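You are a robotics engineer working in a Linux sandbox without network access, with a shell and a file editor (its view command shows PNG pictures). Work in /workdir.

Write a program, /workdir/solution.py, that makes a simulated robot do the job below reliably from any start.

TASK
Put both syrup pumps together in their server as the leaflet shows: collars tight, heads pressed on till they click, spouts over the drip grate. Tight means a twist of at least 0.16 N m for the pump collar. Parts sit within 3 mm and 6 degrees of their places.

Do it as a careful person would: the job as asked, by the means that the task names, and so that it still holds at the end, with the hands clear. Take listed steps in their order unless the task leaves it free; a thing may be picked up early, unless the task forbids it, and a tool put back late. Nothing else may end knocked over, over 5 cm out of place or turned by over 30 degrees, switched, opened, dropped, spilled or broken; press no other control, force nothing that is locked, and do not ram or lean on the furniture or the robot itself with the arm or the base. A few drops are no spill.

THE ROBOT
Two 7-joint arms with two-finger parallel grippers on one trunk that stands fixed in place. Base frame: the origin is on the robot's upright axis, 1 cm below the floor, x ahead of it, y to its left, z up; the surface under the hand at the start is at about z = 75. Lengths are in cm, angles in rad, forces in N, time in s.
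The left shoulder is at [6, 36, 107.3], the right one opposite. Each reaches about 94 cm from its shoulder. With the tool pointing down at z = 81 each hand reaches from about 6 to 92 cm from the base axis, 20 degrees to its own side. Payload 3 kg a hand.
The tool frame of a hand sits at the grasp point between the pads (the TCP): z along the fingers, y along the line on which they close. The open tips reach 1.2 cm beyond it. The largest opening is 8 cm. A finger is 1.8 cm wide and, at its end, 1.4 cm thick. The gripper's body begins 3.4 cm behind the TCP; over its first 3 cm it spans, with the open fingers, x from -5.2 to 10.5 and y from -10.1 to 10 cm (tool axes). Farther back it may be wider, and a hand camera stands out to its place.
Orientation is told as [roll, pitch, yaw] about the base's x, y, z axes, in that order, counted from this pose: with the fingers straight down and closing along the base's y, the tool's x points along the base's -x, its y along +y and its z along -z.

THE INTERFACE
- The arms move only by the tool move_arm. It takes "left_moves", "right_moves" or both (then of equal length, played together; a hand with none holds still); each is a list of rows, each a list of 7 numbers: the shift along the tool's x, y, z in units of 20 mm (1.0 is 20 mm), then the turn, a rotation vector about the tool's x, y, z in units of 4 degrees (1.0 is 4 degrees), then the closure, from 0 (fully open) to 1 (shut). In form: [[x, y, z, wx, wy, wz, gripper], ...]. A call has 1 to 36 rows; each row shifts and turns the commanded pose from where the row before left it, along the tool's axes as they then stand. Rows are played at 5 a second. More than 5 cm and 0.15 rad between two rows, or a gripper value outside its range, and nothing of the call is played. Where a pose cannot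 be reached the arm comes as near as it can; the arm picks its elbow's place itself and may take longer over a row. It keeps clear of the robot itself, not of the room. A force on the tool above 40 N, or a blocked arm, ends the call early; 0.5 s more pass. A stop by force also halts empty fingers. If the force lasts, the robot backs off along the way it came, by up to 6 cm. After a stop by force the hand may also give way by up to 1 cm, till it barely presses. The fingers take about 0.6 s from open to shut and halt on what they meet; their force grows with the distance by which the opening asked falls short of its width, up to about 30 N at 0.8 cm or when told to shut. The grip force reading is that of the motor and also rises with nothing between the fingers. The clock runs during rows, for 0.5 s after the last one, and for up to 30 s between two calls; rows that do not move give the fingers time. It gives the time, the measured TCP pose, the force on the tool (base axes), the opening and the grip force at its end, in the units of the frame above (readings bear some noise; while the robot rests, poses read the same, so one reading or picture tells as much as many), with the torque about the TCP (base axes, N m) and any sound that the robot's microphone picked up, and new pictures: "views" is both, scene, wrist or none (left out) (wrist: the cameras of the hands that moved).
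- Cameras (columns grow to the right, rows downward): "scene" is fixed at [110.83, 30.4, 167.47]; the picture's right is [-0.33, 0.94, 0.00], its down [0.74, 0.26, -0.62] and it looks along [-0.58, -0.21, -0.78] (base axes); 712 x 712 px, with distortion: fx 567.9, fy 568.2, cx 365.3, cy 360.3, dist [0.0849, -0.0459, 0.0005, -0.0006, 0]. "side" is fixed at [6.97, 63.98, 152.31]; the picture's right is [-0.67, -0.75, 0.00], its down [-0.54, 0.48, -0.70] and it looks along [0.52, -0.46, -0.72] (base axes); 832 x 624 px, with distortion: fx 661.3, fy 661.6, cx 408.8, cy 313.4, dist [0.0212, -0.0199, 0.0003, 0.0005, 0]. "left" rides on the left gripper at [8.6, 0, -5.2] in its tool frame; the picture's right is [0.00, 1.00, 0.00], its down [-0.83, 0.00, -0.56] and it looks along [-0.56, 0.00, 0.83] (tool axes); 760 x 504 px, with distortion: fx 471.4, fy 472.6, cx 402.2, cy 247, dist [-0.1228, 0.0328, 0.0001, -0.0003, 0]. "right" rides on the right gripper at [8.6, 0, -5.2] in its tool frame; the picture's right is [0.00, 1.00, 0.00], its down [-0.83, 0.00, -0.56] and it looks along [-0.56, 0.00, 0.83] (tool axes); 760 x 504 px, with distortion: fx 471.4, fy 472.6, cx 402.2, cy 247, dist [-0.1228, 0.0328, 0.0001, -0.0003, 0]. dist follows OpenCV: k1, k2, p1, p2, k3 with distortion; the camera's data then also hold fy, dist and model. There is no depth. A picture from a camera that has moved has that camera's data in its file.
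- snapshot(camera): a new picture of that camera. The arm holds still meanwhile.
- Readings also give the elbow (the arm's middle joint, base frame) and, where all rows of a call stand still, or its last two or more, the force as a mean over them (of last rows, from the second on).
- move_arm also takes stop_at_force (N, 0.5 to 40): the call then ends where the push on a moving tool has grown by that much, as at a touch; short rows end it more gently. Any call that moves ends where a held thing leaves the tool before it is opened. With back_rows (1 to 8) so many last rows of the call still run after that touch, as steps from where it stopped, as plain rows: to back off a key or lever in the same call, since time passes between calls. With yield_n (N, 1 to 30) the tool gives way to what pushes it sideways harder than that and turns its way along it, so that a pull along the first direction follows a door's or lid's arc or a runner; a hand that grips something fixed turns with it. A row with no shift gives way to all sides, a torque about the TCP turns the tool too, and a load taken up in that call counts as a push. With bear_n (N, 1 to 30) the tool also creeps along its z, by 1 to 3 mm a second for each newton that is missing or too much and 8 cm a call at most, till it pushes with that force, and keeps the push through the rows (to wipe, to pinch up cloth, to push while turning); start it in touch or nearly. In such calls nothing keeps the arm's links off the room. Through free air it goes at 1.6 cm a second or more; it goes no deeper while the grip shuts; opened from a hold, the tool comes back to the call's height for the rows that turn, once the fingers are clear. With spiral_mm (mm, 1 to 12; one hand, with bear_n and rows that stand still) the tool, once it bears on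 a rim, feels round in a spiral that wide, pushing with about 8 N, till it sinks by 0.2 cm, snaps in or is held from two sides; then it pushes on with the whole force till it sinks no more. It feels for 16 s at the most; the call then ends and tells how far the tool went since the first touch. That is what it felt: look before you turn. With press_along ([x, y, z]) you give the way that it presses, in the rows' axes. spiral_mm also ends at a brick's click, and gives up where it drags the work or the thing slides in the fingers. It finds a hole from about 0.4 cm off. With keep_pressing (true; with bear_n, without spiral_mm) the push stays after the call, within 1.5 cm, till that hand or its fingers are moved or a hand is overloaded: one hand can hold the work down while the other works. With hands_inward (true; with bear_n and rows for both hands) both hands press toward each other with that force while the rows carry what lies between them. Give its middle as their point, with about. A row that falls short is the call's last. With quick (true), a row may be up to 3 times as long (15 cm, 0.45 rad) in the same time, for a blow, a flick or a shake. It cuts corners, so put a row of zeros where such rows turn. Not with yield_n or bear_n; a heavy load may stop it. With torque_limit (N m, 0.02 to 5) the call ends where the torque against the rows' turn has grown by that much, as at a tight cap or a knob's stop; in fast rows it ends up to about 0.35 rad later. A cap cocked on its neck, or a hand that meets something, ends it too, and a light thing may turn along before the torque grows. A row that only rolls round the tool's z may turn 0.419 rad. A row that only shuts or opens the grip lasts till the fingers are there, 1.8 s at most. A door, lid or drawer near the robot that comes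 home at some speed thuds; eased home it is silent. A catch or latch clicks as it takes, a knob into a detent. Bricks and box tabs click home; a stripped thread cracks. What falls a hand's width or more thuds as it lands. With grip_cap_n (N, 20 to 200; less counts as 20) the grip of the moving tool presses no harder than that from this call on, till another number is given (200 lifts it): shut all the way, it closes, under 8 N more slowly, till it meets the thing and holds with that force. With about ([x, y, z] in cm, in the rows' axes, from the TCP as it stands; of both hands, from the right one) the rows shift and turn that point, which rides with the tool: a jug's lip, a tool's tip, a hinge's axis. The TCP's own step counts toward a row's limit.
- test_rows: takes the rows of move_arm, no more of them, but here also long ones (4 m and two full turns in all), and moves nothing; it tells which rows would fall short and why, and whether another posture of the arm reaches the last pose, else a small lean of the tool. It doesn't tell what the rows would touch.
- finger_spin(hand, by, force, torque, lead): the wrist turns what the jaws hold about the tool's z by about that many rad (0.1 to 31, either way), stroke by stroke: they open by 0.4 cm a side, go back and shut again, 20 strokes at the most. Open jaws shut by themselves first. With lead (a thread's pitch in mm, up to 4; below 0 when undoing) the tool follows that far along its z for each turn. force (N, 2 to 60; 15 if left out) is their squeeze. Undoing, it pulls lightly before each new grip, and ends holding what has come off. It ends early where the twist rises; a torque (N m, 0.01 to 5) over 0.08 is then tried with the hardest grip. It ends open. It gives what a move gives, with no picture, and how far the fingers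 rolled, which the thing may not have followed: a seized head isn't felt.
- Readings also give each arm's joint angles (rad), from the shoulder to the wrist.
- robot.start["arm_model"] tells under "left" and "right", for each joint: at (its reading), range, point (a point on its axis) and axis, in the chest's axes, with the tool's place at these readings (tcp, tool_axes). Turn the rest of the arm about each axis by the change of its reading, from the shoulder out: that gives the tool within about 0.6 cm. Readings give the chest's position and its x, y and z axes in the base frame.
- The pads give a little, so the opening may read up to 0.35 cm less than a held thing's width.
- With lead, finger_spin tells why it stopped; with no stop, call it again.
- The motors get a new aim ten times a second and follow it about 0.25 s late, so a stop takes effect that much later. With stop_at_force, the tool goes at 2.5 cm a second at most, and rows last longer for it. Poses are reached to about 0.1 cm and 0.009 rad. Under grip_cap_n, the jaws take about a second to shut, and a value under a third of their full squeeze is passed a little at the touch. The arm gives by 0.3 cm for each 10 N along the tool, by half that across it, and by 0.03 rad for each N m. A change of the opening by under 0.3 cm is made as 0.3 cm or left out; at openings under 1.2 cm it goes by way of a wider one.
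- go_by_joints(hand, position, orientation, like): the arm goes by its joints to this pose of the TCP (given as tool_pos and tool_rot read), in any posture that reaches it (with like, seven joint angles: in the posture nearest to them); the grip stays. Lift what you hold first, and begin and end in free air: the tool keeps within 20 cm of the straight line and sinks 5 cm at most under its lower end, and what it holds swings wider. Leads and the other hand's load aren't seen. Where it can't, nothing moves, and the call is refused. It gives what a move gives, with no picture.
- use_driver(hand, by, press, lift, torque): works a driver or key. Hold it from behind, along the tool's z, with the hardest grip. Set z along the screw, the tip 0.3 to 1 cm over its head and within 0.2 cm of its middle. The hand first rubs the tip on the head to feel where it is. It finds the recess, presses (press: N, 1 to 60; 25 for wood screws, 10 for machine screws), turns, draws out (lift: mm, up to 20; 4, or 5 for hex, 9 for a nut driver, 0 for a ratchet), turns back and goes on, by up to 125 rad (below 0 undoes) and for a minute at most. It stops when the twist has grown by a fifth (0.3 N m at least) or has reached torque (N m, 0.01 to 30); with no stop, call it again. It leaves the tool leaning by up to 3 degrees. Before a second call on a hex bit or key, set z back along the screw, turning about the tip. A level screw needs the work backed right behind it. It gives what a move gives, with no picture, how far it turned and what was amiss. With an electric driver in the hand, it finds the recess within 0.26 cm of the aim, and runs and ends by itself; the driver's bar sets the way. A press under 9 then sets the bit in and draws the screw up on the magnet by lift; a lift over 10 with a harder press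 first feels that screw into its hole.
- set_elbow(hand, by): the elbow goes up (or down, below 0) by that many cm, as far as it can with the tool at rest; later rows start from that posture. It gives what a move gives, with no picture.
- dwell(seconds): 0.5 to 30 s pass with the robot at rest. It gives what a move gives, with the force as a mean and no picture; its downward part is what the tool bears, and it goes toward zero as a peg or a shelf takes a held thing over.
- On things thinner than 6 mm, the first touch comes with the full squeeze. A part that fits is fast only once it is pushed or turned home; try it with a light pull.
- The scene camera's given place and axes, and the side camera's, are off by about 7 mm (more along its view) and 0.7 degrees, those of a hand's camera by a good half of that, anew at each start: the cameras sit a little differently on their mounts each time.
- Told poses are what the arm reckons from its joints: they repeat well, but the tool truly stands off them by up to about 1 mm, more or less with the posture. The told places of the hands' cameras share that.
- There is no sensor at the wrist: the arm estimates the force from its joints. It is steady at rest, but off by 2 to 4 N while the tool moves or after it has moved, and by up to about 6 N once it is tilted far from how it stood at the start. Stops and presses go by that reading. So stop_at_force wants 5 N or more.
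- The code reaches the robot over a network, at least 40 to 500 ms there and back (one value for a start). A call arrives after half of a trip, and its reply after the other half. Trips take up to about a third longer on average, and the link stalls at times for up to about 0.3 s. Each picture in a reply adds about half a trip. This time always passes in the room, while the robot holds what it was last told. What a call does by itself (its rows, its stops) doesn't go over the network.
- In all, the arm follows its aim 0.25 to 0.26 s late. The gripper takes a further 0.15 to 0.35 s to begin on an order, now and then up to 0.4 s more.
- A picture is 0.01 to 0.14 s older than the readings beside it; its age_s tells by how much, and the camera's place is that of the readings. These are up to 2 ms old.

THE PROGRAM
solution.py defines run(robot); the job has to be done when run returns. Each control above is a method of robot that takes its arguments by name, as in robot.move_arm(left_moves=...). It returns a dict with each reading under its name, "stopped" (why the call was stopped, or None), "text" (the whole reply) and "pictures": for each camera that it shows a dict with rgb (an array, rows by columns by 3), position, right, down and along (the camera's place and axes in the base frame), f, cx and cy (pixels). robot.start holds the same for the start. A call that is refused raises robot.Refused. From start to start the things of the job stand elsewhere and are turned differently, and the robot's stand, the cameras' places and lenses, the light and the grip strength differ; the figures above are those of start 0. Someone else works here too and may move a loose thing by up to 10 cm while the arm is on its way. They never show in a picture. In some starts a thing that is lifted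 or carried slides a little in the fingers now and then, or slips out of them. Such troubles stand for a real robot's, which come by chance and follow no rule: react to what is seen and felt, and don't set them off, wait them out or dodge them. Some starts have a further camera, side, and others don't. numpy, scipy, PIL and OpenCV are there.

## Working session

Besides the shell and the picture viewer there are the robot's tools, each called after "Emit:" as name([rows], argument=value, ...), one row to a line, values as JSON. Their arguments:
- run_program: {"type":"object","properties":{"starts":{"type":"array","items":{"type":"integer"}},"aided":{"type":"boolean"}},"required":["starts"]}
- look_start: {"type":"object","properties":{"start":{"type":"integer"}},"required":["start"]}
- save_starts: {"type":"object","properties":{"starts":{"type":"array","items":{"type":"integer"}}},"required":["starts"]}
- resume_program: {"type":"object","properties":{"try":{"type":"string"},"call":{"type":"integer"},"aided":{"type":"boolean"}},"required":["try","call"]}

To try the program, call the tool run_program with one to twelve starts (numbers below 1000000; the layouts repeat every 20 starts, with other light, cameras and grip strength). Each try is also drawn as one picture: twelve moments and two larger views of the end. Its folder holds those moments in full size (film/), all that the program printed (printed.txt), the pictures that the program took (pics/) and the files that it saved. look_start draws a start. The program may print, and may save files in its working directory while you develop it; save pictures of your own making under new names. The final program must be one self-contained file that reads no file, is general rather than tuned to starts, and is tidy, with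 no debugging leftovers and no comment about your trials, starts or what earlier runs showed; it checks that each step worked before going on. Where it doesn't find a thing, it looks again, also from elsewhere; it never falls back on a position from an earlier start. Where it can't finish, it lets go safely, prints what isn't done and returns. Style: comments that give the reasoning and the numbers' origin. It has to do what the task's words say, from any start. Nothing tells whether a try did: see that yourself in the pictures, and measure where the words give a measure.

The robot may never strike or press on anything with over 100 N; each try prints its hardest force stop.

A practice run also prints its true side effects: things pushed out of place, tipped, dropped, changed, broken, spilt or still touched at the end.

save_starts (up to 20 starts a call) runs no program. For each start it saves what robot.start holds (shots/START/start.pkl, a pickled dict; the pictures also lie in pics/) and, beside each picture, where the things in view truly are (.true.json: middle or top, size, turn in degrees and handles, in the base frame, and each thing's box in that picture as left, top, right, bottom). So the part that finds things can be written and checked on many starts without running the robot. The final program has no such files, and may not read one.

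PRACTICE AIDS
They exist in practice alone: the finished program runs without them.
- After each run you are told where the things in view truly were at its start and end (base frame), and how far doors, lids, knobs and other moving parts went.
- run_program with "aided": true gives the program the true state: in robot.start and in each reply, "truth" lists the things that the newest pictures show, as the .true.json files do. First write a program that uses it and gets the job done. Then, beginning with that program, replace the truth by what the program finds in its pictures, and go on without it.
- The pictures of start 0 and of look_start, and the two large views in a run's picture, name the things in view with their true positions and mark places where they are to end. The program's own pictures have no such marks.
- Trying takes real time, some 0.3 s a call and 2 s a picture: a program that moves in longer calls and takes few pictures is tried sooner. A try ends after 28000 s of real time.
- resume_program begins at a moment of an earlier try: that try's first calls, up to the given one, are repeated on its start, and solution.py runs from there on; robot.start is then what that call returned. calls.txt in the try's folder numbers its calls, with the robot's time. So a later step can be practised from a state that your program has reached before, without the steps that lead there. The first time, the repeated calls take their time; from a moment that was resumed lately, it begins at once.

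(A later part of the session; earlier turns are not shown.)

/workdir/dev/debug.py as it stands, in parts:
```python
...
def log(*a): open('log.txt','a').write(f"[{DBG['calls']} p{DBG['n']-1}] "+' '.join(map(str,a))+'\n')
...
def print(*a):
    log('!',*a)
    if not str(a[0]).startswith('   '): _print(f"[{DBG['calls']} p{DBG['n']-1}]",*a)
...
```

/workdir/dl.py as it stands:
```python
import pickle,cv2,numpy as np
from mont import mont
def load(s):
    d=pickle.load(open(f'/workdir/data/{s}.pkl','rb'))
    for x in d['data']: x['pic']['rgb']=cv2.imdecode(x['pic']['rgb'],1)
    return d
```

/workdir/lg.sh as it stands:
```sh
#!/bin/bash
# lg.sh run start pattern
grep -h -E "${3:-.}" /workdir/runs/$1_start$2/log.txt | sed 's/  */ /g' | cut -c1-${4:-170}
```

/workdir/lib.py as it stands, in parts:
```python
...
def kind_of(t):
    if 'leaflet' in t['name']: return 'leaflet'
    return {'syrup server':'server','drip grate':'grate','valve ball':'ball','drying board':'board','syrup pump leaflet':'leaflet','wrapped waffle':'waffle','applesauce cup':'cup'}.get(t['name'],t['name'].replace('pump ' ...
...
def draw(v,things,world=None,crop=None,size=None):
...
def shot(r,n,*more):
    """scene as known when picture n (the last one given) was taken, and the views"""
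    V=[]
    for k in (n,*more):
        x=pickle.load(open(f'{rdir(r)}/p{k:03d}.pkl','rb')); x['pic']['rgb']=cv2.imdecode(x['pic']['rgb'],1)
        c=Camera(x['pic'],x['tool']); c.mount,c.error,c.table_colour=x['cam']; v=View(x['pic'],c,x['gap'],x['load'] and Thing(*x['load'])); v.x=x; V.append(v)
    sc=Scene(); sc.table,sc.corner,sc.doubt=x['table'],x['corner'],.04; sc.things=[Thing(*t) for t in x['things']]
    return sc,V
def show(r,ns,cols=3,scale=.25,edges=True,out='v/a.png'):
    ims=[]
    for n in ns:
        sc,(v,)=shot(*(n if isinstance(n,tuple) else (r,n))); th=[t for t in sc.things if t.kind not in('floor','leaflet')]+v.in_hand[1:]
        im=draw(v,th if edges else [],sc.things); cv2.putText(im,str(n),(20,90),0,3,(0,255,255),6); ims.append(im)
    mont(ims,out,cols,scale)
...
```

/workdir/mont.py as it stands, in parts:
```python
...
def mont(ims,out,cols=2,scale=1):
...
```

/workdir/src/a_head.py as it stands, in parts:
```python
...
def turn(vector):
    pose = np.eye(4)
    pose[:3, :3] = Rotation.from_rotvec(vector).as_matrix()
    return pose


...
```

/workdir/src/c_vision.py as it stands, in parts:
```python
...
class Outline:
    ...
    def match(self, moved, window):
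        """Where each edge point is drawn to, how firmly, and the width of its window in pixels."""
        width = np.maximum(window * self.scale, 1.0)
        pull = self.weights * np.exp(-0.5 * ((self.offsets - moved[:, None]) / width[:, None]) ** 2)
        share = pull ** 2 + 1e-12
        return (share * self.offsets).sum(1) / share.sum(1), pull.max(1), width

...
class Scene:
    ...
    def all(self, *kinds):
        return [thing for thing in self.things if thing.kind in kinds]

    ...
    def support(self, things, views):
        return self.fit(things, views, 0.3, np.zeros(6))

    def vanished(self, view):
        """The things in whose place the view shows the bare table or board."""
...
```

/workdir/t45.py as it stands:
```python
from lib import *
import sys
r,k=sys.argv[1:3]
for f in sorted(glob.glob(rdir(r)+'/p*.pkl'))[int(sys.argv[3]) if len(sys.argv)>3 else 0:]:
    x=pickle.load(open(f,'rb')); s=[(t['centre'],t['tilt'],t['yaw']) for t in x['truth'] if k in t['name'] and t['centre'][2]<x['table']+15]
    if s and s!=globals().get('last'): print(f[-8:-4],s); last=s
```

View /workdir/v/a.png

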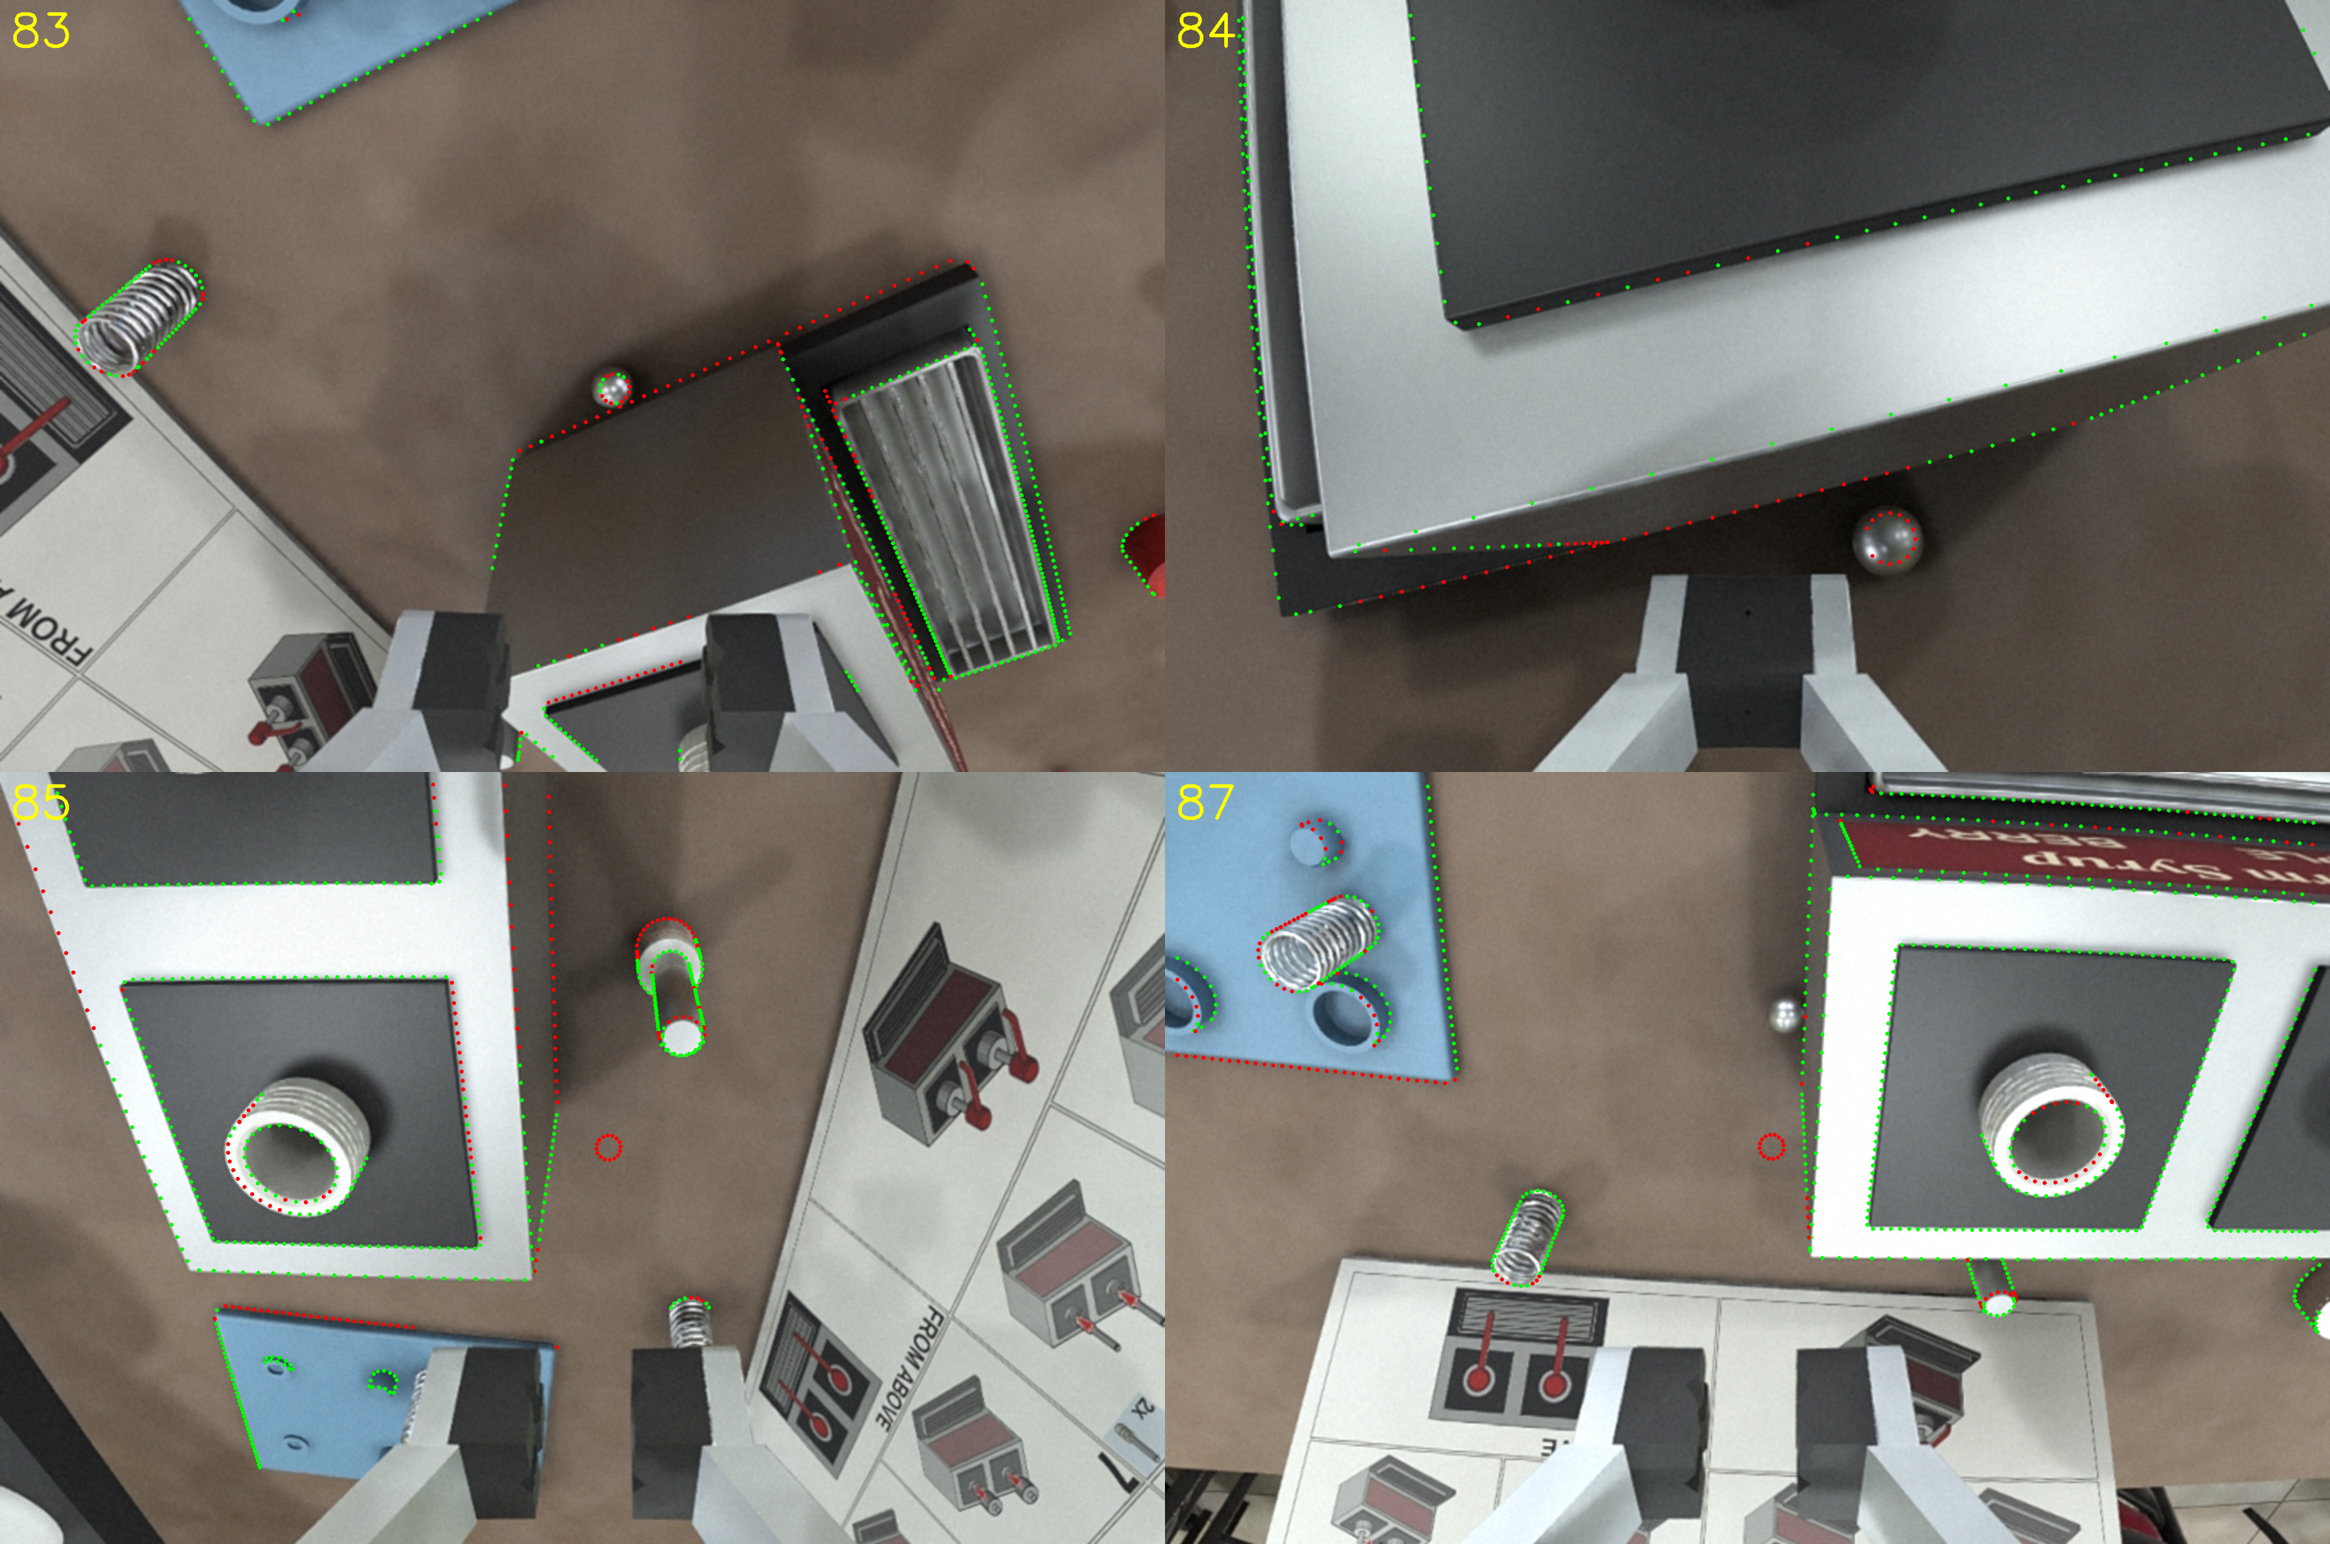

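```bash
cd /workdir && ./lg.sh 038 63 '^\[(10[3-9][0-9]|11[0-4][0-9]) ' 150 | head -50; python3 t45.py 038_63 head 195 | cut -c1-150 | head -40
```

```text
[1035 p217] . l stop7 z 1.98 off [-0.02 -0.02 0.02] F [0.3 0.7 3.4] gap 4.69 
[1036 p217] . l grip200 z 1.99 off [-0.01 -0.01 0.03] F [0.4 0.5 3.6] gap 3.37 
[1036 p217] picked head [-0.03 -0.01 0.06] a-0.1 t1/0 36.2
[1040 p217] DROP head lift 4 [51.32 14.95 84.33] 0.0
[1040 p217] ! head: dropped for practice
[1051 p220] found head p218 [58.03 16.88 1.16] [-0.07 -0.02 -0.1 ] a1.5 t90/90
[1051 p220] pick head right [54.14 14.93 75.64] lean 0.2 lies
[1065 p222] . r stop7 z 1.7 off [ 0.04 -0.02 -0. ] F [ 0.7 -0.4 0.3] gap 5.71 
[1066 p222] . r grip200 z 1.7 off [ 0.03 -0.02 -0. ] F [ 0.8 -0.7 0.2] gap 3.99 
[1066 p222] picked head [-0.13 0. 0.07] a1.5 t90/90 35.5
[1066 p222] put_down head
[1071 p223] load head None [-0.03 0.82 0.06] a2.3 t90/90 -> [-0.42 0.57 -0.04] a2.2 t90/90
[1073 p223] . r stop7 z 1.71 off [0.07 0.07 0.19] F [ 0.6 -1.9 5.6] gap 3.99 
[1074 p223] ! head: the head was put down to be taken anew
[1074 p223] pick head left [54.11 22.6 75.64] lean 0.4 lies
[1089 p225] . l stop7 z 1.76 off [ 0.02 -0. 0.06] F [-0.4 -0.1 4.1] gap 5.74 
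[1090 p225] . l grip200 z 1.76 off [0.02 0.01 0.06] F [-0.6 -0.1 4. ] gap 3.96 
[1090 p225] picked head [-0.01 0.05 0.11] a0.7 t90/90 35.6
[1090 p225] put_down head
[1096 p226] load head None [-0.1 0.73 0.17] a-0.6 t40/39 -> [-0.95 -0.18 0.65] a-0.3 t40/39
[1098 p226] . l stop7 z 2.79 off [-0.03 0.04 -0. ] F [-1. 0. 0.] gap 3.96 
[1100 p226] . l stop7 z 2.76 off [-0.04 -0.03 -0.03] F [-1.3 -1.2 1.6] gap 5.28 
[1100 p226] ! head: the head was put down to be taken anew
[1110 p229] found head p227 [53.93 14.99 1.33] [-0.07 -0.01 -0.03] a0.1 t176/178
[1110 p229] pick head right [53.21 19.03 76.79] lean 0.0 
[1124 p231] . r stop7 z 1.83 off [-0.01 0.06 -0.02] F [ 1.3 -0.8 0.6] gap 4.69 
[1125 p231] . r grip200 z 1.84 off [-0.01 0.06 -0.01] F [ 1.3 -0.8 0.8] gap 3.4 
[1125 p231] picked head [-0.06 0.09 0.03] a0.1 t176/178 36.1
[1125 p231] put_down head
[1130 p232] load head None [-0.06 0.01 0.04] a0.0 t177/178 -> [-0.43 -0.01 -0.04] a0.3 t177/178
[1132 p232] . r stop7 z 1.83 off [ 0.07 -0.03 0.28] F [ 1.2 -2.2 0. ] gap 3.4 STOP 9 /9 
[1133 p232] . r stop7 z 1.83 off [ 0.1 -0. 0.28] F [ 1.1 -2.3 0.1] gap 3.4 STOP 2 /2 
[1134 p232] ! head: the head was put down to be taken anew
[1134 p232] pick head right [44.94 15.97 76.79] lean 0.0 
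[1145 p234] . r stop7 z 1.91 off [-0.02 0.04 0.06] F [ 0.5 -1.2 0.7] gap 4.69 
[1146 p234] . r grip200 z 1.9 off [-0.03 0.03 0.05] F [ 0.6 -1.3 0.6] gap 3.4 
[1146 p234] picked head [ 0.01 0.02 -0.07] a0.5 t175/178 36.0
[1146 p234] put_down head
p197 [([56.6, 16.3, 75.4], 1, 139.0), ([45.8, 37.7, 75.4], 1, 113.0)]
p202 [([56.6, 16.3, 75.4], 1, 139.0), ([52.3, 30.5, 75.4], 1, 106.0)]
p207 [([56.6, 16.3, 75.4], 1, 139.0), ([55.2, 26.3, 75.4], 1, 105.0)]
p212 [([56.6, 16.3, 75.4], 1, 139.0)]
p218 [([58.1, 16.9, 75.2], 90, 44.0)]
p223 [([49.2, 23.5, 80.2], 90, 176.0)]
p224 [([49.4, 24.1, 75.2], 90, 179.0)]
p226 [([58.4, 15.3, 83.4], 40, 14.0)]
p227 [([54.0, 15.0, 75.3], 176, -170.0)]
p232 [([46.0, 12.0, 80.3], 177, -165.0)]
p233 [([46.2, 11.6, 75.2], 175, -165.0)]
p235 [([54.1, 20.0, 80.3], 175, -164.0)]
p236 [([54.2, 19.5, 75.2], 175, -165.0)]
p238 [([46.1, 11.9, 80.2], 175, -165.0)]
p239 [([46.2, 11.7, 75.2], 175, -165.0)]
p241 [([54.0, 20.0, 80.2], 175, -165.0)]
p242 [([54.2, 19.5, 75.2], 175, -165.0)]
p244 [([46.0, 11.9, 80.1], 175, -164.0)]
p245 [([46.2, 11.5, 75.2], 175, -165.0)]
p247 [([54.1, 19.9, 80.1], 175, -165.0)]
p248 [([54.2, 19.4, 75.2], 175, -165.0)]
p250 [([46.1, 12.0, 80.1], 175, -165.0)]
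p251 [([46.3, 11.5, 75.2], 175, -165.0)]
p253 [([54.0, 19.9, 80.2], 175, -165.0)]
p254 [([54.2, 19.5, 75.2], 175, -164.0)]
p256 [([46.1, 11.9, 80.1], 175, -165.0)]
p257 [([46.2, 11.5, 75.2], 175, -164.0)]
p259 [([54.1, 19.9, 80.2], 175, -165.0)]
p260 [([54.1, 19.5, 75.2], 175, -165.0)]
p262 [([46.0, 12.1, 80.2], 175, -165.0)]
```

```bash
cd /workdir && ./lg.sh 038 61 '^\[(2[4-9][0-9]|[34][0-9][0-9]|5[0-4][0-9]) ' 150 | grep -v ' \. ' | head -60
```

```text
[243 p56] server [-0.1 -0. 0.04] a0.2 t0/0 0.92
[243 p56] load barrel None [-0.08 -0.06 0.1 ] a0.1 t0/0 -> [-0.09 0.01 0.06] a0.3 t0/0
[246 p57] server [-0.06 0. 0.03] a0.2 t0/0 0.9
[246 p57] load barrel None [-0.04 -0.01 0.08] a0.3 t0/0 -> [-0.04 -0.01 0.08] a0.3 t0/0
[257 p59] server [-0.03 -0.1 0.02] a0.2 t0/0 [ 0.01 -0.07 0.07] a0.1 t0/0 0.79
[257 p59] inspect barrel [0. 0. 0.07] [-0. -0. -1.57] [0.02 0.05 0. ] a0.1 t0/0 [ 1.83 13.43]
[257 p59] ===== barrel (5.6, 3.7) 472.0
[257 p59] pick barrel left [54.35 49.38 76.83] lean 0.6 lies
[270 p61] picked barrel [-0. -0.06 0.03] a-0.3 t80/80 41.9
[274 p61] DROP barrel lift 6 [64.51 50.14 89.07] 0.0
[274 p61] ! barrel: dropped for practice
[285 p64] found barrel p62 [60.28 43.53 3.7 ] [-0.02 -0.07 -0.03] a0.3 t80/80
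[285 p64] pick barrel left [54.58 43.2 76.83] lean 0.6 lies
[293 p66] ! barrel: the barrel is not seen where it was
[303 p69] found barrel p67 [60.27 43.53 3.7 ] [-0.03 -0.07 -0.03] a0.3 t80/80
[303 p69] pick barrel left [54.57 43.21 76.83] lean 0.6 lies
[312 p71] ! barrel: the barrel is not seen where it was
[322 p74] found barrel p72 [60.26 43.52 3.7 ] [-0.04 -0.08 -0.03] a0.2 t80/80
[322 p74] pick barrel left [54.56 43.2 76.83] lean 0.6 lies
[331 p76] ! barrel: the barrel is not seen where it was
[341 p79] found barrel p77 [60.28 43.53 3.7 ] [-0.02 -0.07 -0.03] a0.3 t80/80
[341 p79] pick barrel left [54.58 43.21 76.83] lean 0.6 lies
[350 p81] ! barrel: the barrel is not seen where it was
[360 p84] found barrel p82 [60.26 43.54 3.7 ] [-0.04 -0.06 -0.03] a0.3 t80/80
[360 p84] pick barrel left [54.56 43.22 76.83] lean 0.6 lies
[369 p86] ! barrel: the barrel is not seen where it was
[379 p89] found barrel p87 [60.27 43.54 3.7 ] [-0.03 -0.06 -0.03] a0.2 t80/80
[379 p89] pick barrel left [54.57 43.21 76.83] lean 0.6 lies
[388 p91] ! barrel: the barrel is not seen where it was
[398 p94] found barrel p92 [60.26 43.53 3.7 ] [-0.04 -0.07 -0.03] a0.3 t80/80
[398 p94] pick barrel left [54.56 43.2 76.83] lean 0.6 lies
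[407 p96] ! barrel: the barrel is not seen where it was
[417 p99] found barrel p97 [60.27 43.54 3.7 ] [-0.03 -0.06 -0.03] a0.2 t80/80
[417 p99] pick barrel left [54.56 43.21 76.83] lean 0.6 lies
[426 p101] ! barrel: the barrel is not seen where it was
[436 p104] found barrel p102 [60.26 43.54 3.7 ] [-0.04 -0.06 -0.03] a0.2 t80/80
[436 p104] pick barrel left [54.56 43.22 76.83] lean 0.6 lies
[445 p106] ! barrel: the barrel is not seen where it was
[455 p109] found barrel p107 [60.28 43.56 3.7 ] [-0.02 -0.04 -0.03] a0.2 t80/80
[455 p109] pick barrel left [54.57 43.24 76.83] lean 0.6 lies
[464 p111] ! barrel: the barrel is not seen where it was
[474 p114] found barrel p112 [60.28 43.54 3.7 ] [-0.02 -0.06 -0.03] a0.2 t80/80
[474 p114] pick barrel left [54.58 43.22 76.83] lean 0.6 lies
[486 p116] picked barrel [-0. 0.03 0.04] a0.4 t80/80 41.8
[486 p116] RECOVERED barrel
[492 p117] ! barrel: the head is not seen where it was
[504 p120] found head p118 [68.16 47.28 1.4 ] [-0.04 -0.02 -0.03] a-0.1 t1/0
[508 p121] server [-0. 0.09 0.03] a0.2 t0/0 0.83
[508 p121] load barrel None [-0.26 0.02 -0.15] a-0.1 t2/0 -> [-0.16 0.05 -0.14] a0.1 t2/0
[511 p122] server [-0. 0.09 0.03] a0.2 t0/0 0.83
[511 p122] load barrel None [-0.16 0.02 -0.12] a0.1 t3/0 -> [-0.17 0.02 -0.11] a-0.0 t3/0
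[523 p124] server [-0.01 -0.09 0.02] a0.3 t0/0 [-0.02 -0.01 0.07] a-0.4 t0/0 0.73
[523 p124] inspect barrel [0. 0. 0.06] [ 0. 0. -1.57] [-0.02 0.01 -0.02] a-0.4 t0/0 [ 1.83 13.43]
[523 p124] ===== ball (-5.6, 3.7) 883.7
[523 p124] pick ball left [ 35.1 -11.24 74.17] lean 0.0 
[534 p126] picked ball [-0.15 -0.02 0.03] a0.0 t0/0 41.6
[538 p126] DROP ball lift 4 [ 34.55 -10.93 83.81] 0.0
[538 p126] ! ball: dropped for practice
[549 p129] found ball p127 [ 35.05 -11.17 1.09] [-0.15 0.03 -0.03] a0.0 t6/0
[549 p129] pick ball left [ 35.05 -11.17 74.17] lean 0.0 
```

```bash
cd /workdir && cat > t60.py <<'E'
from lib import *
show('038_61',[65,66,116,117,('038_63',225),('038_63',226)],3,.2,True)
for n in (65,66,116):
    sc,(v,)=shot('038_61',n); b=[t for t in sc.all('barrel') if not t.fitted][0]
    print(n,[t.kind for t in sc.vanished(v)],sc.support([b],[v]))
E
python3 t60.py | cut -c1-150; python3 t45.py 038_61 head 55 | head -5 | cut -c1-150
```

```text
65 [] 0.5598627279522314
66 [] 0.184259529016579
116 [] 0.23018084322748142
p057 [([28.2, 28.1, 75.6], 1, 3.0), ([67.7, 47.5, 75.6], 1, -26.0)]
p062 [([28.2, 28.1, 75.6], 1, 3.0), ([68.2, 47.3, 75.6], 1, -20.0)]
p234 [([28.2, 28.1, 75.6], 1, 3.0), ([68.5, 46.0, 75.6], 1, -24.0)]
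p239 [([28.2, 28.1, 75.6], 1, 3.0), ([64.0, 46.5, 75.6], 1, -74.0)]
p243 [([28.2, 28.1, 75.6], 1, 3.0), ([55.1, 47.5, 75.6], 1, -69.0)]
```

View /workdir/v/a.png

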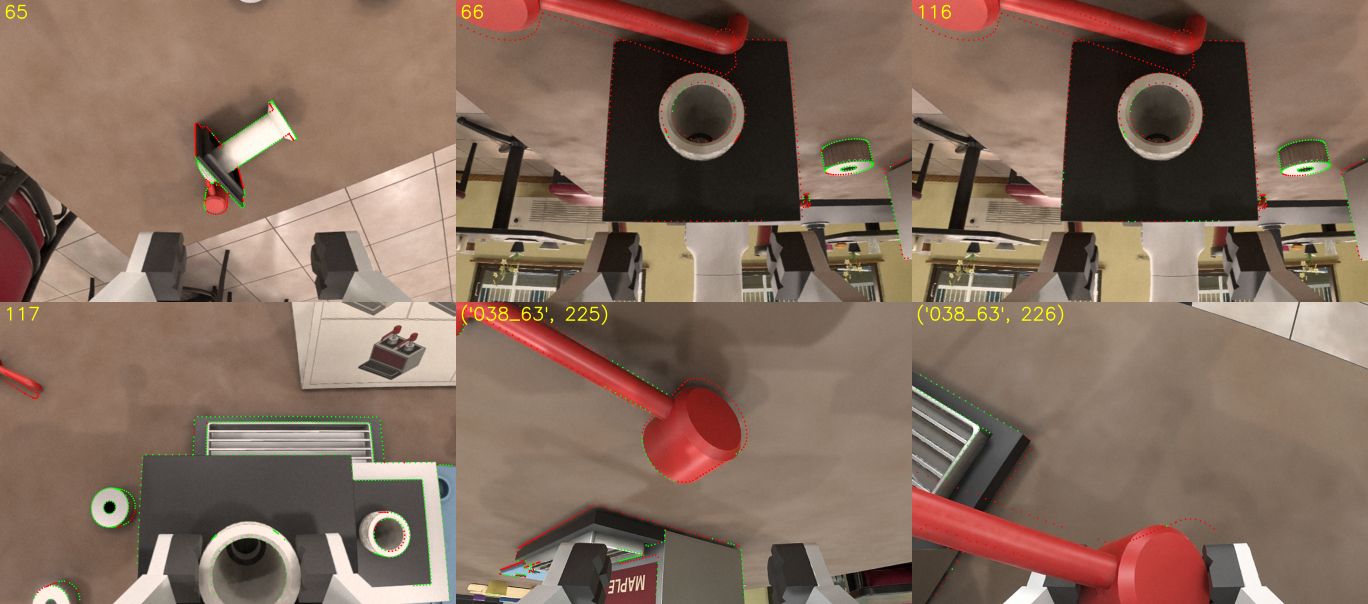

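```bash
cd /workdir && ./lg.sh 038 61 '^\[(7[6-9][0-9]|8[0-3][0-9]) ' 130 | head -40; echo; ./lg.sh 038 69 'grate|rests' 200 | head -20; python3 t45.py 038_69 grate 0 | cut -c1-100 | tail -8; python3 t45.py 038_69 server 0 | cut -c1-100 | tail -4
```

```text
[761 p170] DROP spring lift 8 [62.92 -8.93 87.16] 0.0
[761 p170] ! spring: dropped for practice
[772 p173] found spring p171 [65.41 -7.58 1.11] [-0.09 -0.08 -0.01] a0.0 t90/90
[772 p173] pick spring right [64.1 -5.75 75.29] lean 0.6 lies
[785 p175] . r stop7 z 1.75 off [0.04 0.02 0.05] F [-1.8 -0.4 2.5] gap 5.95 
[786 p175] . r grip200 z 1.8 off [0.03 0.04 0.1 ] F [-1.8 -0.7 6.3] gap 2.2 
[786 p175] picked spring [-0. 0.05 0.01] a0.0 t90/90 40.3
[786 p175] RECOVERED spring
[792 p176] server [0.01 0.06 0.02] a0.1 t0/0 [ 0.12 0.18 -0.15] a0.4 t0/0 0.76
[792 p176] load spring None [ 0.57 -0.04 0.49] a0.0 t179/0 -> [ 0.57 -0.04 0.49] a0.0 t179/0
[795 p177] server [ 0.04 0.01 -0.03] a0.1 t0/0 [ 0.07 0.15 -0.08] a0.4 t0/0 0.88
[795 p177] load spring None [ 0.61 -0. 0.42] a0.0 t179/0 -> [ 0.61 -0. 0.42] a0.0 t179/0
[797 p177] . r stop7 z 14.89 off [0.02 0. 0.87] F [-0.6 0.9 0.9] gap 2.2 STOP 12/13 
[798 p177] . r stop7 z 14.89 off [0.02 0. 0.87] F [-0.9 0.8 0.5] gap 2.2 STOP 3 /5 
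[799 p177] . r bear10 z 14.88 off [ 0.01 0.01 -0.01] F [-2.9 -1.4 10. ] gap 2.2 
[800 p177] . r bear4 z 14.89 off [0.01 0.01 0. ] F [-1.5 0.1 3.2] gap 2.2 
[801 p177] . r bear10 z 14.9 off [-0.41 0.43 0.01] F [ -0.7 -11.4 10. ] gap 2.2 
[802 p177] . r bear4 z 15.1 off [-0.58 0.88 0.21] F [0.2 1.6 2.6] gap 2.2 
[802 p177] ! spring: the spring did not go in
[802 p177] put_down spring
[808 p178] load spring None [0.6 0.04 0.5 ] a0.0 t90/90 -> [0.6 0.04 0.5 ] a0.0 t90/90
[810 p178] . r stop7 z 1.8 off [-0.02 0.07 0.2 ] F [-2. 0.3 -0.1] gap 2.2 STOP 9 /9 
[811 p178] . r stop7 z 1.8 off [-0.01 0.06 0.2 ] F [-1.9 0.7 0. ] gap 2.2 STOP 2 /2 
[812 p178] pick spring right [36.25 -0. 75.29] lean 0.8 lies
[823 p180] . r stop7 z 1.69 off [-0.01 0.04 -0. ] F [-1.7 -0.6 -0.2] gap 3.5 
[824 p180] . r grip200 z 1.67 off [-0.09 0.04 -0.02] F [-2.1 -0.2 -0.4] gap 2.2 
[824 p180] picked spring [-0.04 0.08 -0.02] a0.0 t90/90 42.0
[830 p181] server [0. 0.05 0.03] a0.1 t0/0 [ 0.18 0.14 -0.17] a0.4 t0/0 0.92
[830 p181] load spring None [-0.07 0. -0.05] a0.0 t179/0 -> [-0.07 0. -0.05] a0.0 t179/0
[833 p182] server [-0.09 0.04 0.12] a0.1 t0/0 [ 0.12 0.16 -0.1 ] a0.4 t0/0 0.79
[833 p182] load spring None [-0.05 -0.06 -0.04] a0.0 t179/0 -> [-0.05 -0.06 -0.04] a0.0 t179/0
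[835 p182] . r stop7 z 17.65 off [-0.04 -0.01 1.63] F [0.2 1.3 0.8] gap 2.2 STOP 8 /13 
[836 p182] . r stop7 z 15.93 off [-0.01 -0.01 -0.09] F [0. 1. 1.8] gap 2.2 

[48 p15] ===== grate (0, -5.9) 85.5
[48 p15] pick grate left [43.76 14.42 74.51] lean 0.4 
[62 p17] picked grate [-0.03 -0.05 0.08] a-0.3 t0/0 42.2
[66 p17] DROP grate lift 9 [44.54 6.45 89.02] 0.0
[66 p17] ! grate: dropped for practice
[77 p20] found grate p18 [43.99 13.97 0.9 ] [-0.01 -0.03 -0.09] a-0.3 t0/0
[77 p20] pick grate left [43.99 13.97 74.51] lean 0.4 
[88 p22] picked grate [-0.05 -0. 0.08] a-0.3 t0/0 42.3
[88 p22] RECOVERED grate
[93 p23] load grate None [0.06 0.13 0.14] a-0.4 t3/3 -> [0.01 0.14 0.26] a-0.2 t3/3
[96 p24] load grate None [0.02 0.12 0.27] a-0.2 t3/3 -> [0.02 0.13 0.28] a-0.3 t3/3
[117 p27] ! rests [0.63 0.42 0.37 0.51 0.32 0.35 0.36 0.39 0.41 0.42 0.46 0.55 0.57 0.44 0.43 0.37 0.37 0.36 0.37 0.35]
[117 p27] grate [-0.06 0.12 -0.49] a-0.0 t7/0 [0.99 3.49]
p002 [([43.8, 14.4, 75.5], 0, -92.0)]
p018 [([44.0, 14.0, 75.5], 0, -95.0)]
p023 [([55.9, 21.7, 81.1], 3, 88.0)]
p024 [([55.9, 21.8, 79.7], 3, 88.0)]
p025 [([55.9, 22.0, 77.1], 0, 88.0)]
p026 [([55.6, 14.5, 76.8], 7, 88.0)]
p002 [([61.3, 14.4, 80.2], 0, -92.0)]
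p103 [([61.4, 14.4, 80.2], 0, -92.0)]
```

```bash
cd /workdir && cat > t60.py <<'E'
from lib import *
sc,V=shot('038_69',26,27)
g=sc.all('grate')[0]
mont([draw(v,[g,sc.server],sc.things) for v in V],'v/a.png',1,.6)
E
python3 t60.py | cut -c1-150; ./lg.sh 038 69 '^\[(9[6-9]|10[0-9]|11[0-7]) ' 130
```

```text
[96 p24] load grate None [0.02 0.12 0.27] a-0.2 t3/3 -> [0.02 0.13 0.28] a-0.3 t3/3
[98 p24] . l stop7 z 4.07 off [0.02 0.08 0.15] F [ 0.8 -1.5 1.6] gap 5.57 
[106 p25] . l stop7 z 5.69 off [ 0.02 -0.08 -0.04] F [ 0.5 -1.8 2.1] gap 0.0 
[107 p25] . l stop7 z 3.96 off [-0.01 -0.07 -0.07] F [-0.4 -2.4 1.9] gap 0.0 
[108 p25] . l stop10 z 3.37 off [-0.06 -0.05 -0.17] F [ 0.7 -0.7 0.2] gap 0.0 
[109 p25] . l stop10 z 3.21 off [-0.02 0.08 -0.19] F [2.2 1.9 3.1] gap 0.0 
[117 p27] server [-0.09 -0.03 0.08] a-0.5 t0/0 0.62
[117 p27] ! rests [0.63 0.42 0.37 0.51 0.32 0.35 0.36 0.39 0.41 0.42 0.46 0.55 0.57 0.44 0.43 0.37 0.37 0.36 0.37 0.35]
[117 p27] grate [-0.06 0.12 -0.49] a-0.0 t7/0 [0.99 3.49]
[117 p27] ===== barrel (-5.6, 3.7) 258.9
[117 p27] pick barrel left [78.05 41.2 74.51] lean 0.0 
```

View /workdir/v/a.png

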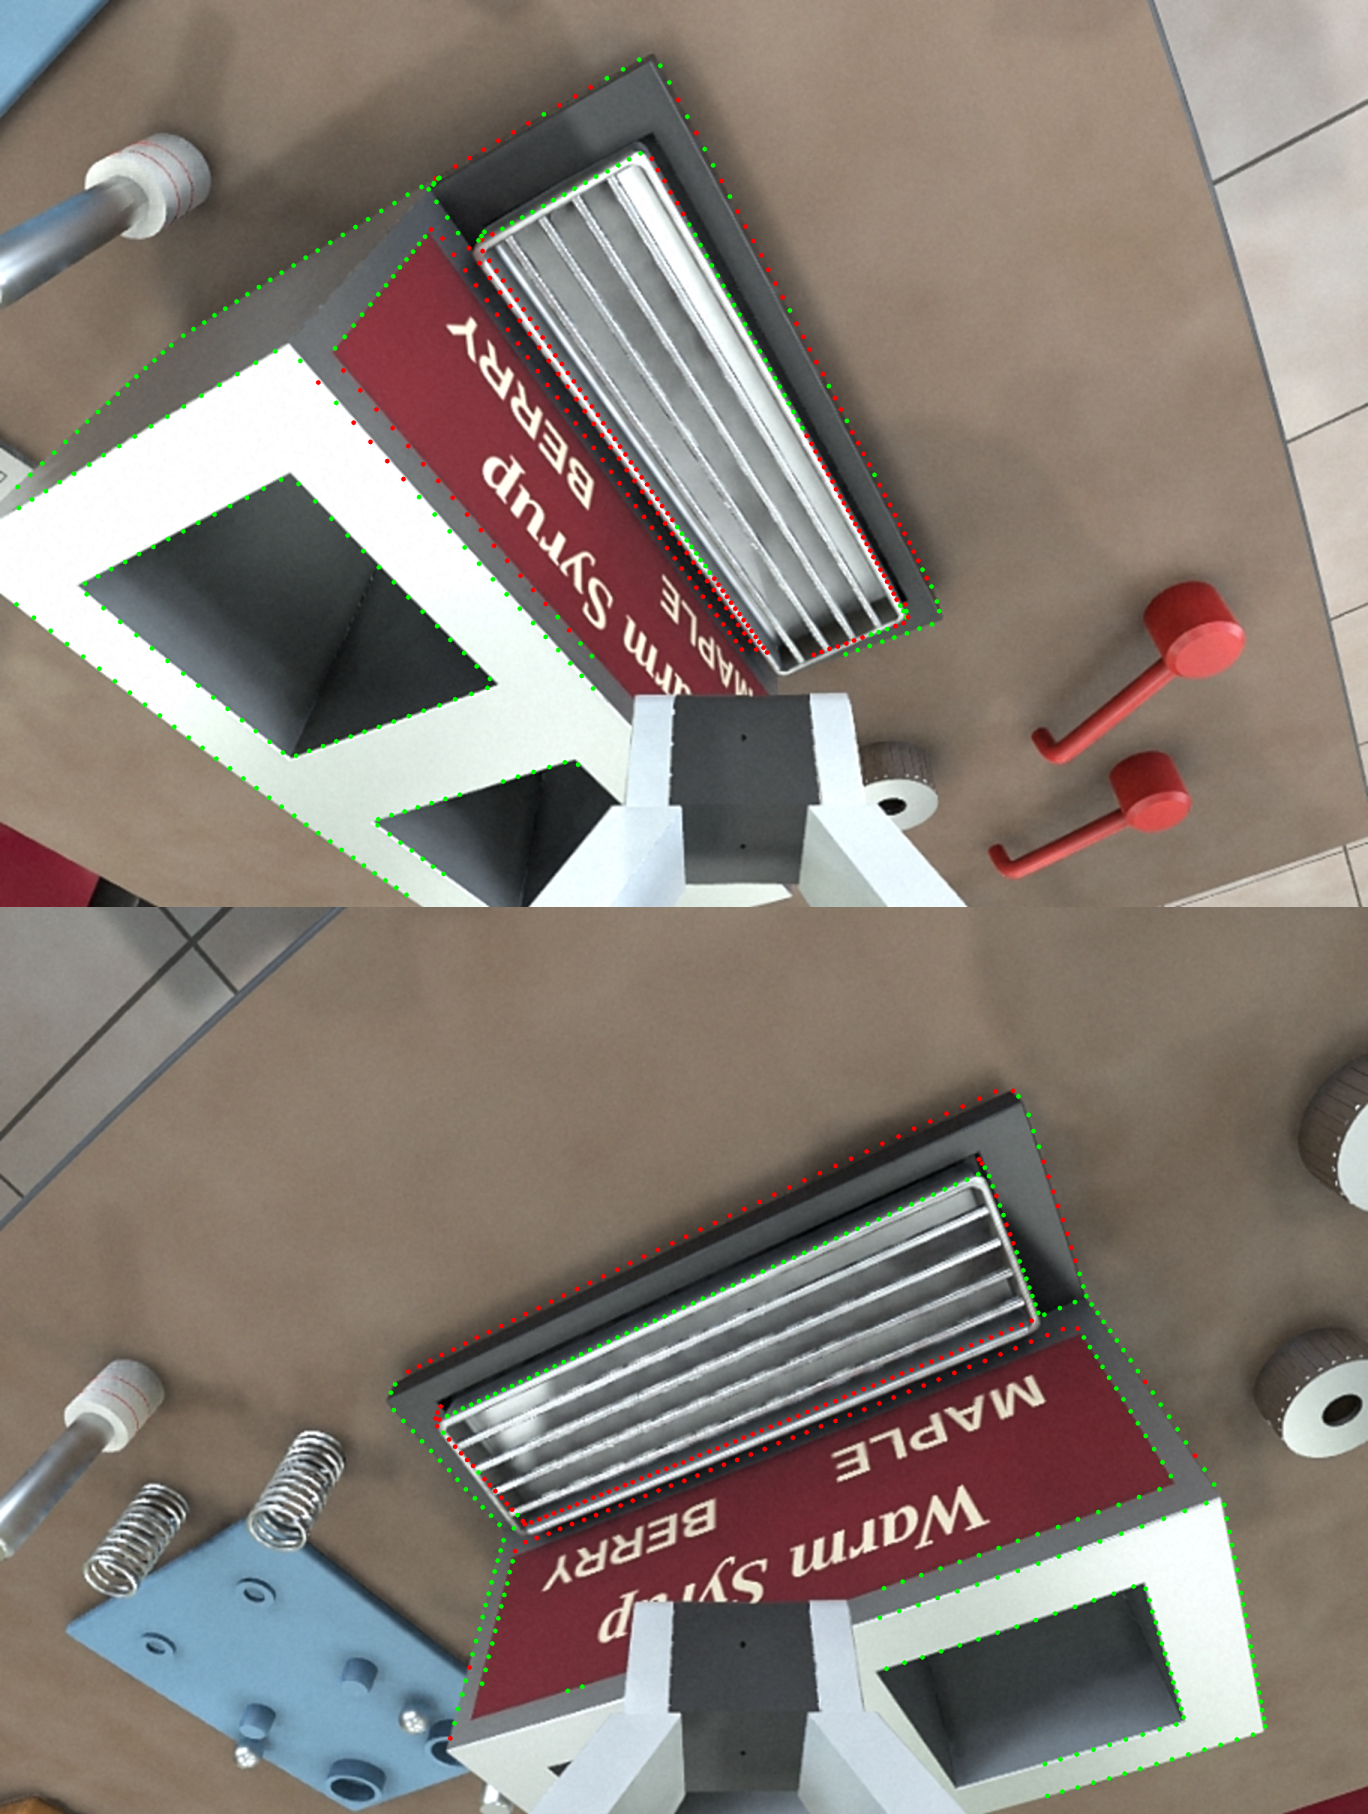

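```bash
cd /workdir && cat > t61.py <<'E'
from lib import *
import re,os
C=[]
for f in sorted(glob.glob('runs/0*_start*/log.txt')):
    r=f.split('/')[1].replace('start','')
    for l in open(f):
        m=re.match(r'\[\d+ p(\d+)\] (!\s+rests|inspect grate)',l)
        if m:
            n=int(m[1])
            try: sc,V=shot(r,n-1,n)
            except Exception as e: continue
            T={kind_of(t):t for v in V for t in v.x['truth']}
            if 'grate' not in T or 'server' not in T: continue
            d=(np.array(T['grate']['centre'])-T['server']['centre'])@turn(Z*np.radians(T['server']['yaw']))[:3,:3]-(0,-5.9,-3.8)
            s=np.array(re.findall(r'[\d.]+',l.split('rests')[1]),float) if 'rests' in l else np.zeros(5)
            C.append((r,n,d,T['grate']['tilt'])); 
            if d[2]>.15 or 'rests' in l: print(r,n,d,T['grate']['tilt'],s[:4],s[4:].max())
pickle.dump(C,open('data/grates.pkl','wb')); print(len(C))
E
python3 t61.py | sed 's/  */ /g' | cut -c1-100
```

```text
015_0 21 [7.44 0.02 0.7 ] 0 [0. 0. 0. 0.] 0.0
015_0 24 [1.87 0.29 0.7 ] 0 [0. 0. 0. 0.] 0.0
015_0 30 [1.87 0.29 0.7 ] 0 [0. 0. 0. 0.] 0.0
015_0 36 [1.87 0.29 0.7 ] 0 [0. 0. 0. 0.] 0.0
015_0 39 [-0.09 0.19 0.4 ] 7 [0. 0. 0. 0.] 0.0
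015_0 42 [-0.07 0.29 0.4 ] 7 [0. 0. 0. 0.] 0.0
016_0 3 [-0.07 0.29 0.4 ] 7 [0. 0. 0. 0.] 0.0
017_0 21 [ 7.09 -0.21 0.7 ] 0 [0. 0. 0. 0.] 0.0
017_0 24 [ 1.81 -0.01 0.4 ] 2 [0.31 0.35 0.36 0.49] 0.38
017_0 27 [1.52 0.06 0.4 ] 2 [0.3 0.36 0.35 0.48] 0.37
017_0 30 [1.2 0.02 0.4 ] 2 [0.28 0.36 0.34 0.47] 0.38
017_0 33 [0.91 0.08 0.4 ] 2 [0.34 0.36 0.38 0.57] 0.42
017_0 36 [0.09 0.05 0. ] 0 [0.23 0.62 0.44 0.51] 0.68
020_1 26 [7.2 0.02 0.6 ] 3 [0. 0. 0. 0.] 0.0
020_1 29 [-0. 0.09 0. ] 0 [0.67 0.44 0.4 0.46] 0.49
020_3 21 [7.27 0.27 0.7 ] 0 [0. 0. 0. 0.] 0.0
020_3 24 [-0.08 0.62 0.4 ] 8 [0.3 0.4 0.32 0.53] 0.35
020_3 27 [0. 0.13 0. ] 0 [0.63 0.46 0.42 0.42] 0.45
020_4 21 [7.2 0.17 0.7 ] 0 [0. 0. 0. 0.] 0.0
020_4 30 [1.9 0.07 0.4 ] 2 [0.42 0.37 0.45 0.36] 0.5
020_4 32 [1.9 0.07 0.4 ] 2 [0. 0. 0. 0.] 0.0
020_4 35 [ 0.1 -0. 0. ] 0 [0.42 0.38 0.46 0.37] 0.35
020_4 38 [-0. -0. 0.] 0 [0.45 0.38 0.43 0.32] 0.43
022_4 22 [-0. -0. 0.] 0 [0.78 0.47 0.65 0.44] 0.54
022_5 30 [ 0.07 -0.02 0. ] 0 [0.59 0.35 0.34 0.45] 0.42
025_0 22 [-0.09 -0.32 0.4 ] 7 [0.56 0.46 0.6 0.55] 0.38
025_0 26 [-0.01 0.08 0. ] 0 [0.71 0.34 0.24 0.61] 0.5
025_1 25 [0.01 0.29 0.4 ] 7 [0.36 0.47 0.34 0.45] 0.54
025_1 29 [-0. 0.09 0. ] 0 [0.5 0.35 0.35 0.33] 0.47
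025_10 29 [ 0.02 -0.02 0. ] 0 [0.73 0.4 0.56 0.48] 0.51
025_11 22 [ 0.07 -0.09 0. ] 0 [0.61 0.4 0.55 0.43] 0.47
025_2 25 [0.09 0.08 0. ] 0 [0.53 0.57 0.37 0.46] 0.45
025_2 29 [0.09 0.08 0. ] 0 [0.49 0.27 0.28 0.39] 0.33
025_5 49 [ 0.07 -0.02 0. ] 0 [0.64 0.36 0.36 0.45] 0.42
025_6 25 [ 0. -0. 0.] 0 [0.78 0.38 0.61 0.57] 0.49
025_7 22 [ 0.01 -0. 0. ] 0 [0.67 0.37 0.42 0.64] 0.51
025_8 22 [-0.01 0.06 0. ] 0 [0.68 0.44 0.55 0.49] 0.58
025_9 22 [-0.1 0.09 0. ] 0 [0.4 0.42 0.43 0.37] 0.45
025_9 26 [-0.1 0.09 0. ] 0 [0.53 0.44 0.49 0.37] 0.48
031_22 31 [0.11 0.28 0.4 ] 8 [0.59 0.42 0.27 0.63] 0.47
031_22 35 [-0.01 0.09 0. ] 0 [0.65 0.33 0.32 0.44] 0.4
031_32 22 [ 0.02 -0.02 -0. ] 0 [0.7 0.39 0.49 0.52] 0.43
031_33 30 [ 0.1 0. -0. ] 0 [0.48 0.29 0.39 0.41] 0.36
031_34 22 [ 0.08 -0.04 0. ] 0 [0.63 0.36 0.32 0.47] 0.44
031_35 22 [-0.12 0.07 0. ] 0 [0.72 0.41 0.53 0.47] 0.54
031_36 22 [-0.09 -0.3 0.4 ] 7 [0.38 0.44 0.62 0.38] 0.35
031_36 26 [0. 0.1 0. ] 0 [0.61 0.55 0.51 0.46] 0.51
031_39 22 [-0.09 0.07 0. ] 0 [0.67 0.72 0.7 0.58] 0.69
031_39 26 [-0.09 0.07 0. ] 0 [0.76 0.7 0.72 0.63] 0.73
035_42 37 [-1.01 0.06 0.4 ] 2 [0.29 0.38 0.4 0.32] 0.58
035_42 40 [ 0.09 0.08 -0. ] 0 [0.54 0.27 0.36 0.46] 0.48
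035_43 22 [-0.06 -0.08 0.3 ] 7 [0.46 0.58 0.6 0.48] 0.48
035_43 26 [0. 0.13 0. ] 0 [0.75 0.39 0.45 0.46] 0.52
035_44 22 [-0.01 -0.2 0.4 ] 7 [0.38 0.54 0.63 0.43] 0.46
035_44 26 [-0. 0.1 -0. ] 0 [0.44 0.41 0.48 0.42] 0.49
035_44 30 [-0. 0.1 -0. ] 0 [0.47 0.38 0.49 0.4 ] 0.48
035_44 34 [-0. 0.1 -0. ] 0 [0.47 0.38 0.5 0.42] 0.5
035_44 38 [-0. 0.1 -0. ] 0 [0.48 0.44 0.52 0.39] 0.5
035_44 42 [-0. 0.1 -0. ] 0 [0.5 0.41 0.5 0.42] 0.49
035_49 22 [0.1 0.1 0.4] 7 [0.52 0.42 0.32 0.57] 0.51
035_49 26 [0.11 0. 0. ] 0 [0.76 0.52 0.57 0.51] 0.55
035_56 22 [ 0.01 -0.2 0.3 ] 7 [0.27 0.45 0.54 0.33] 0.42
035_56 26 [-0.1 0.1 0. ] 0 [0.57 0.5 0.43 0.47] 0.46
035_57 22 [-0.08 0.01 0. ] 0 [0.84 0.44 0.66 0.43] 0.61
035_58 22 [ 0.04 -0.51 0.4 ] 8 [0.39 0.49 0.48 0.38] 0.46
035_58 29 [ 0.01 -0.01 0. ] 0 [0.78 0.68 0.71 0.8 ] 0.77
035_58 33 [ 0.11 -0. 0. ] 0 [0.68 0.32 0.72 0.8 ] 0.71
035_58 37 [ 0.11 -0. 0. ] 0 [0.73 0.63 0.74 0.81] 0.74
035_58 41 [ 0.11 -0. 0. ] 0 [0.77 0.36 0.75 0.76] 0.65
035_59 22 [-0.09 0.07 0. ] 0 [0.89 0.76 0.76 0.78] 0.81
038_61 48 [0.1 0.09 0. ] 0 [0.61 0.34 0.19 0.57] 0.4
038_63 32 [0.02 0.03 0. ] 0 [0.65 0.41 0.4 0.45] 0.47
038_66 38 [-0.1 -0.1 0. ] 0 [0.85 0.48 0.65 0.5 ] 0.5
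038_69 27 [0.1 0.2 0.4] 7 [0.63 0.42 0.37 0.51] 0.57
75
```

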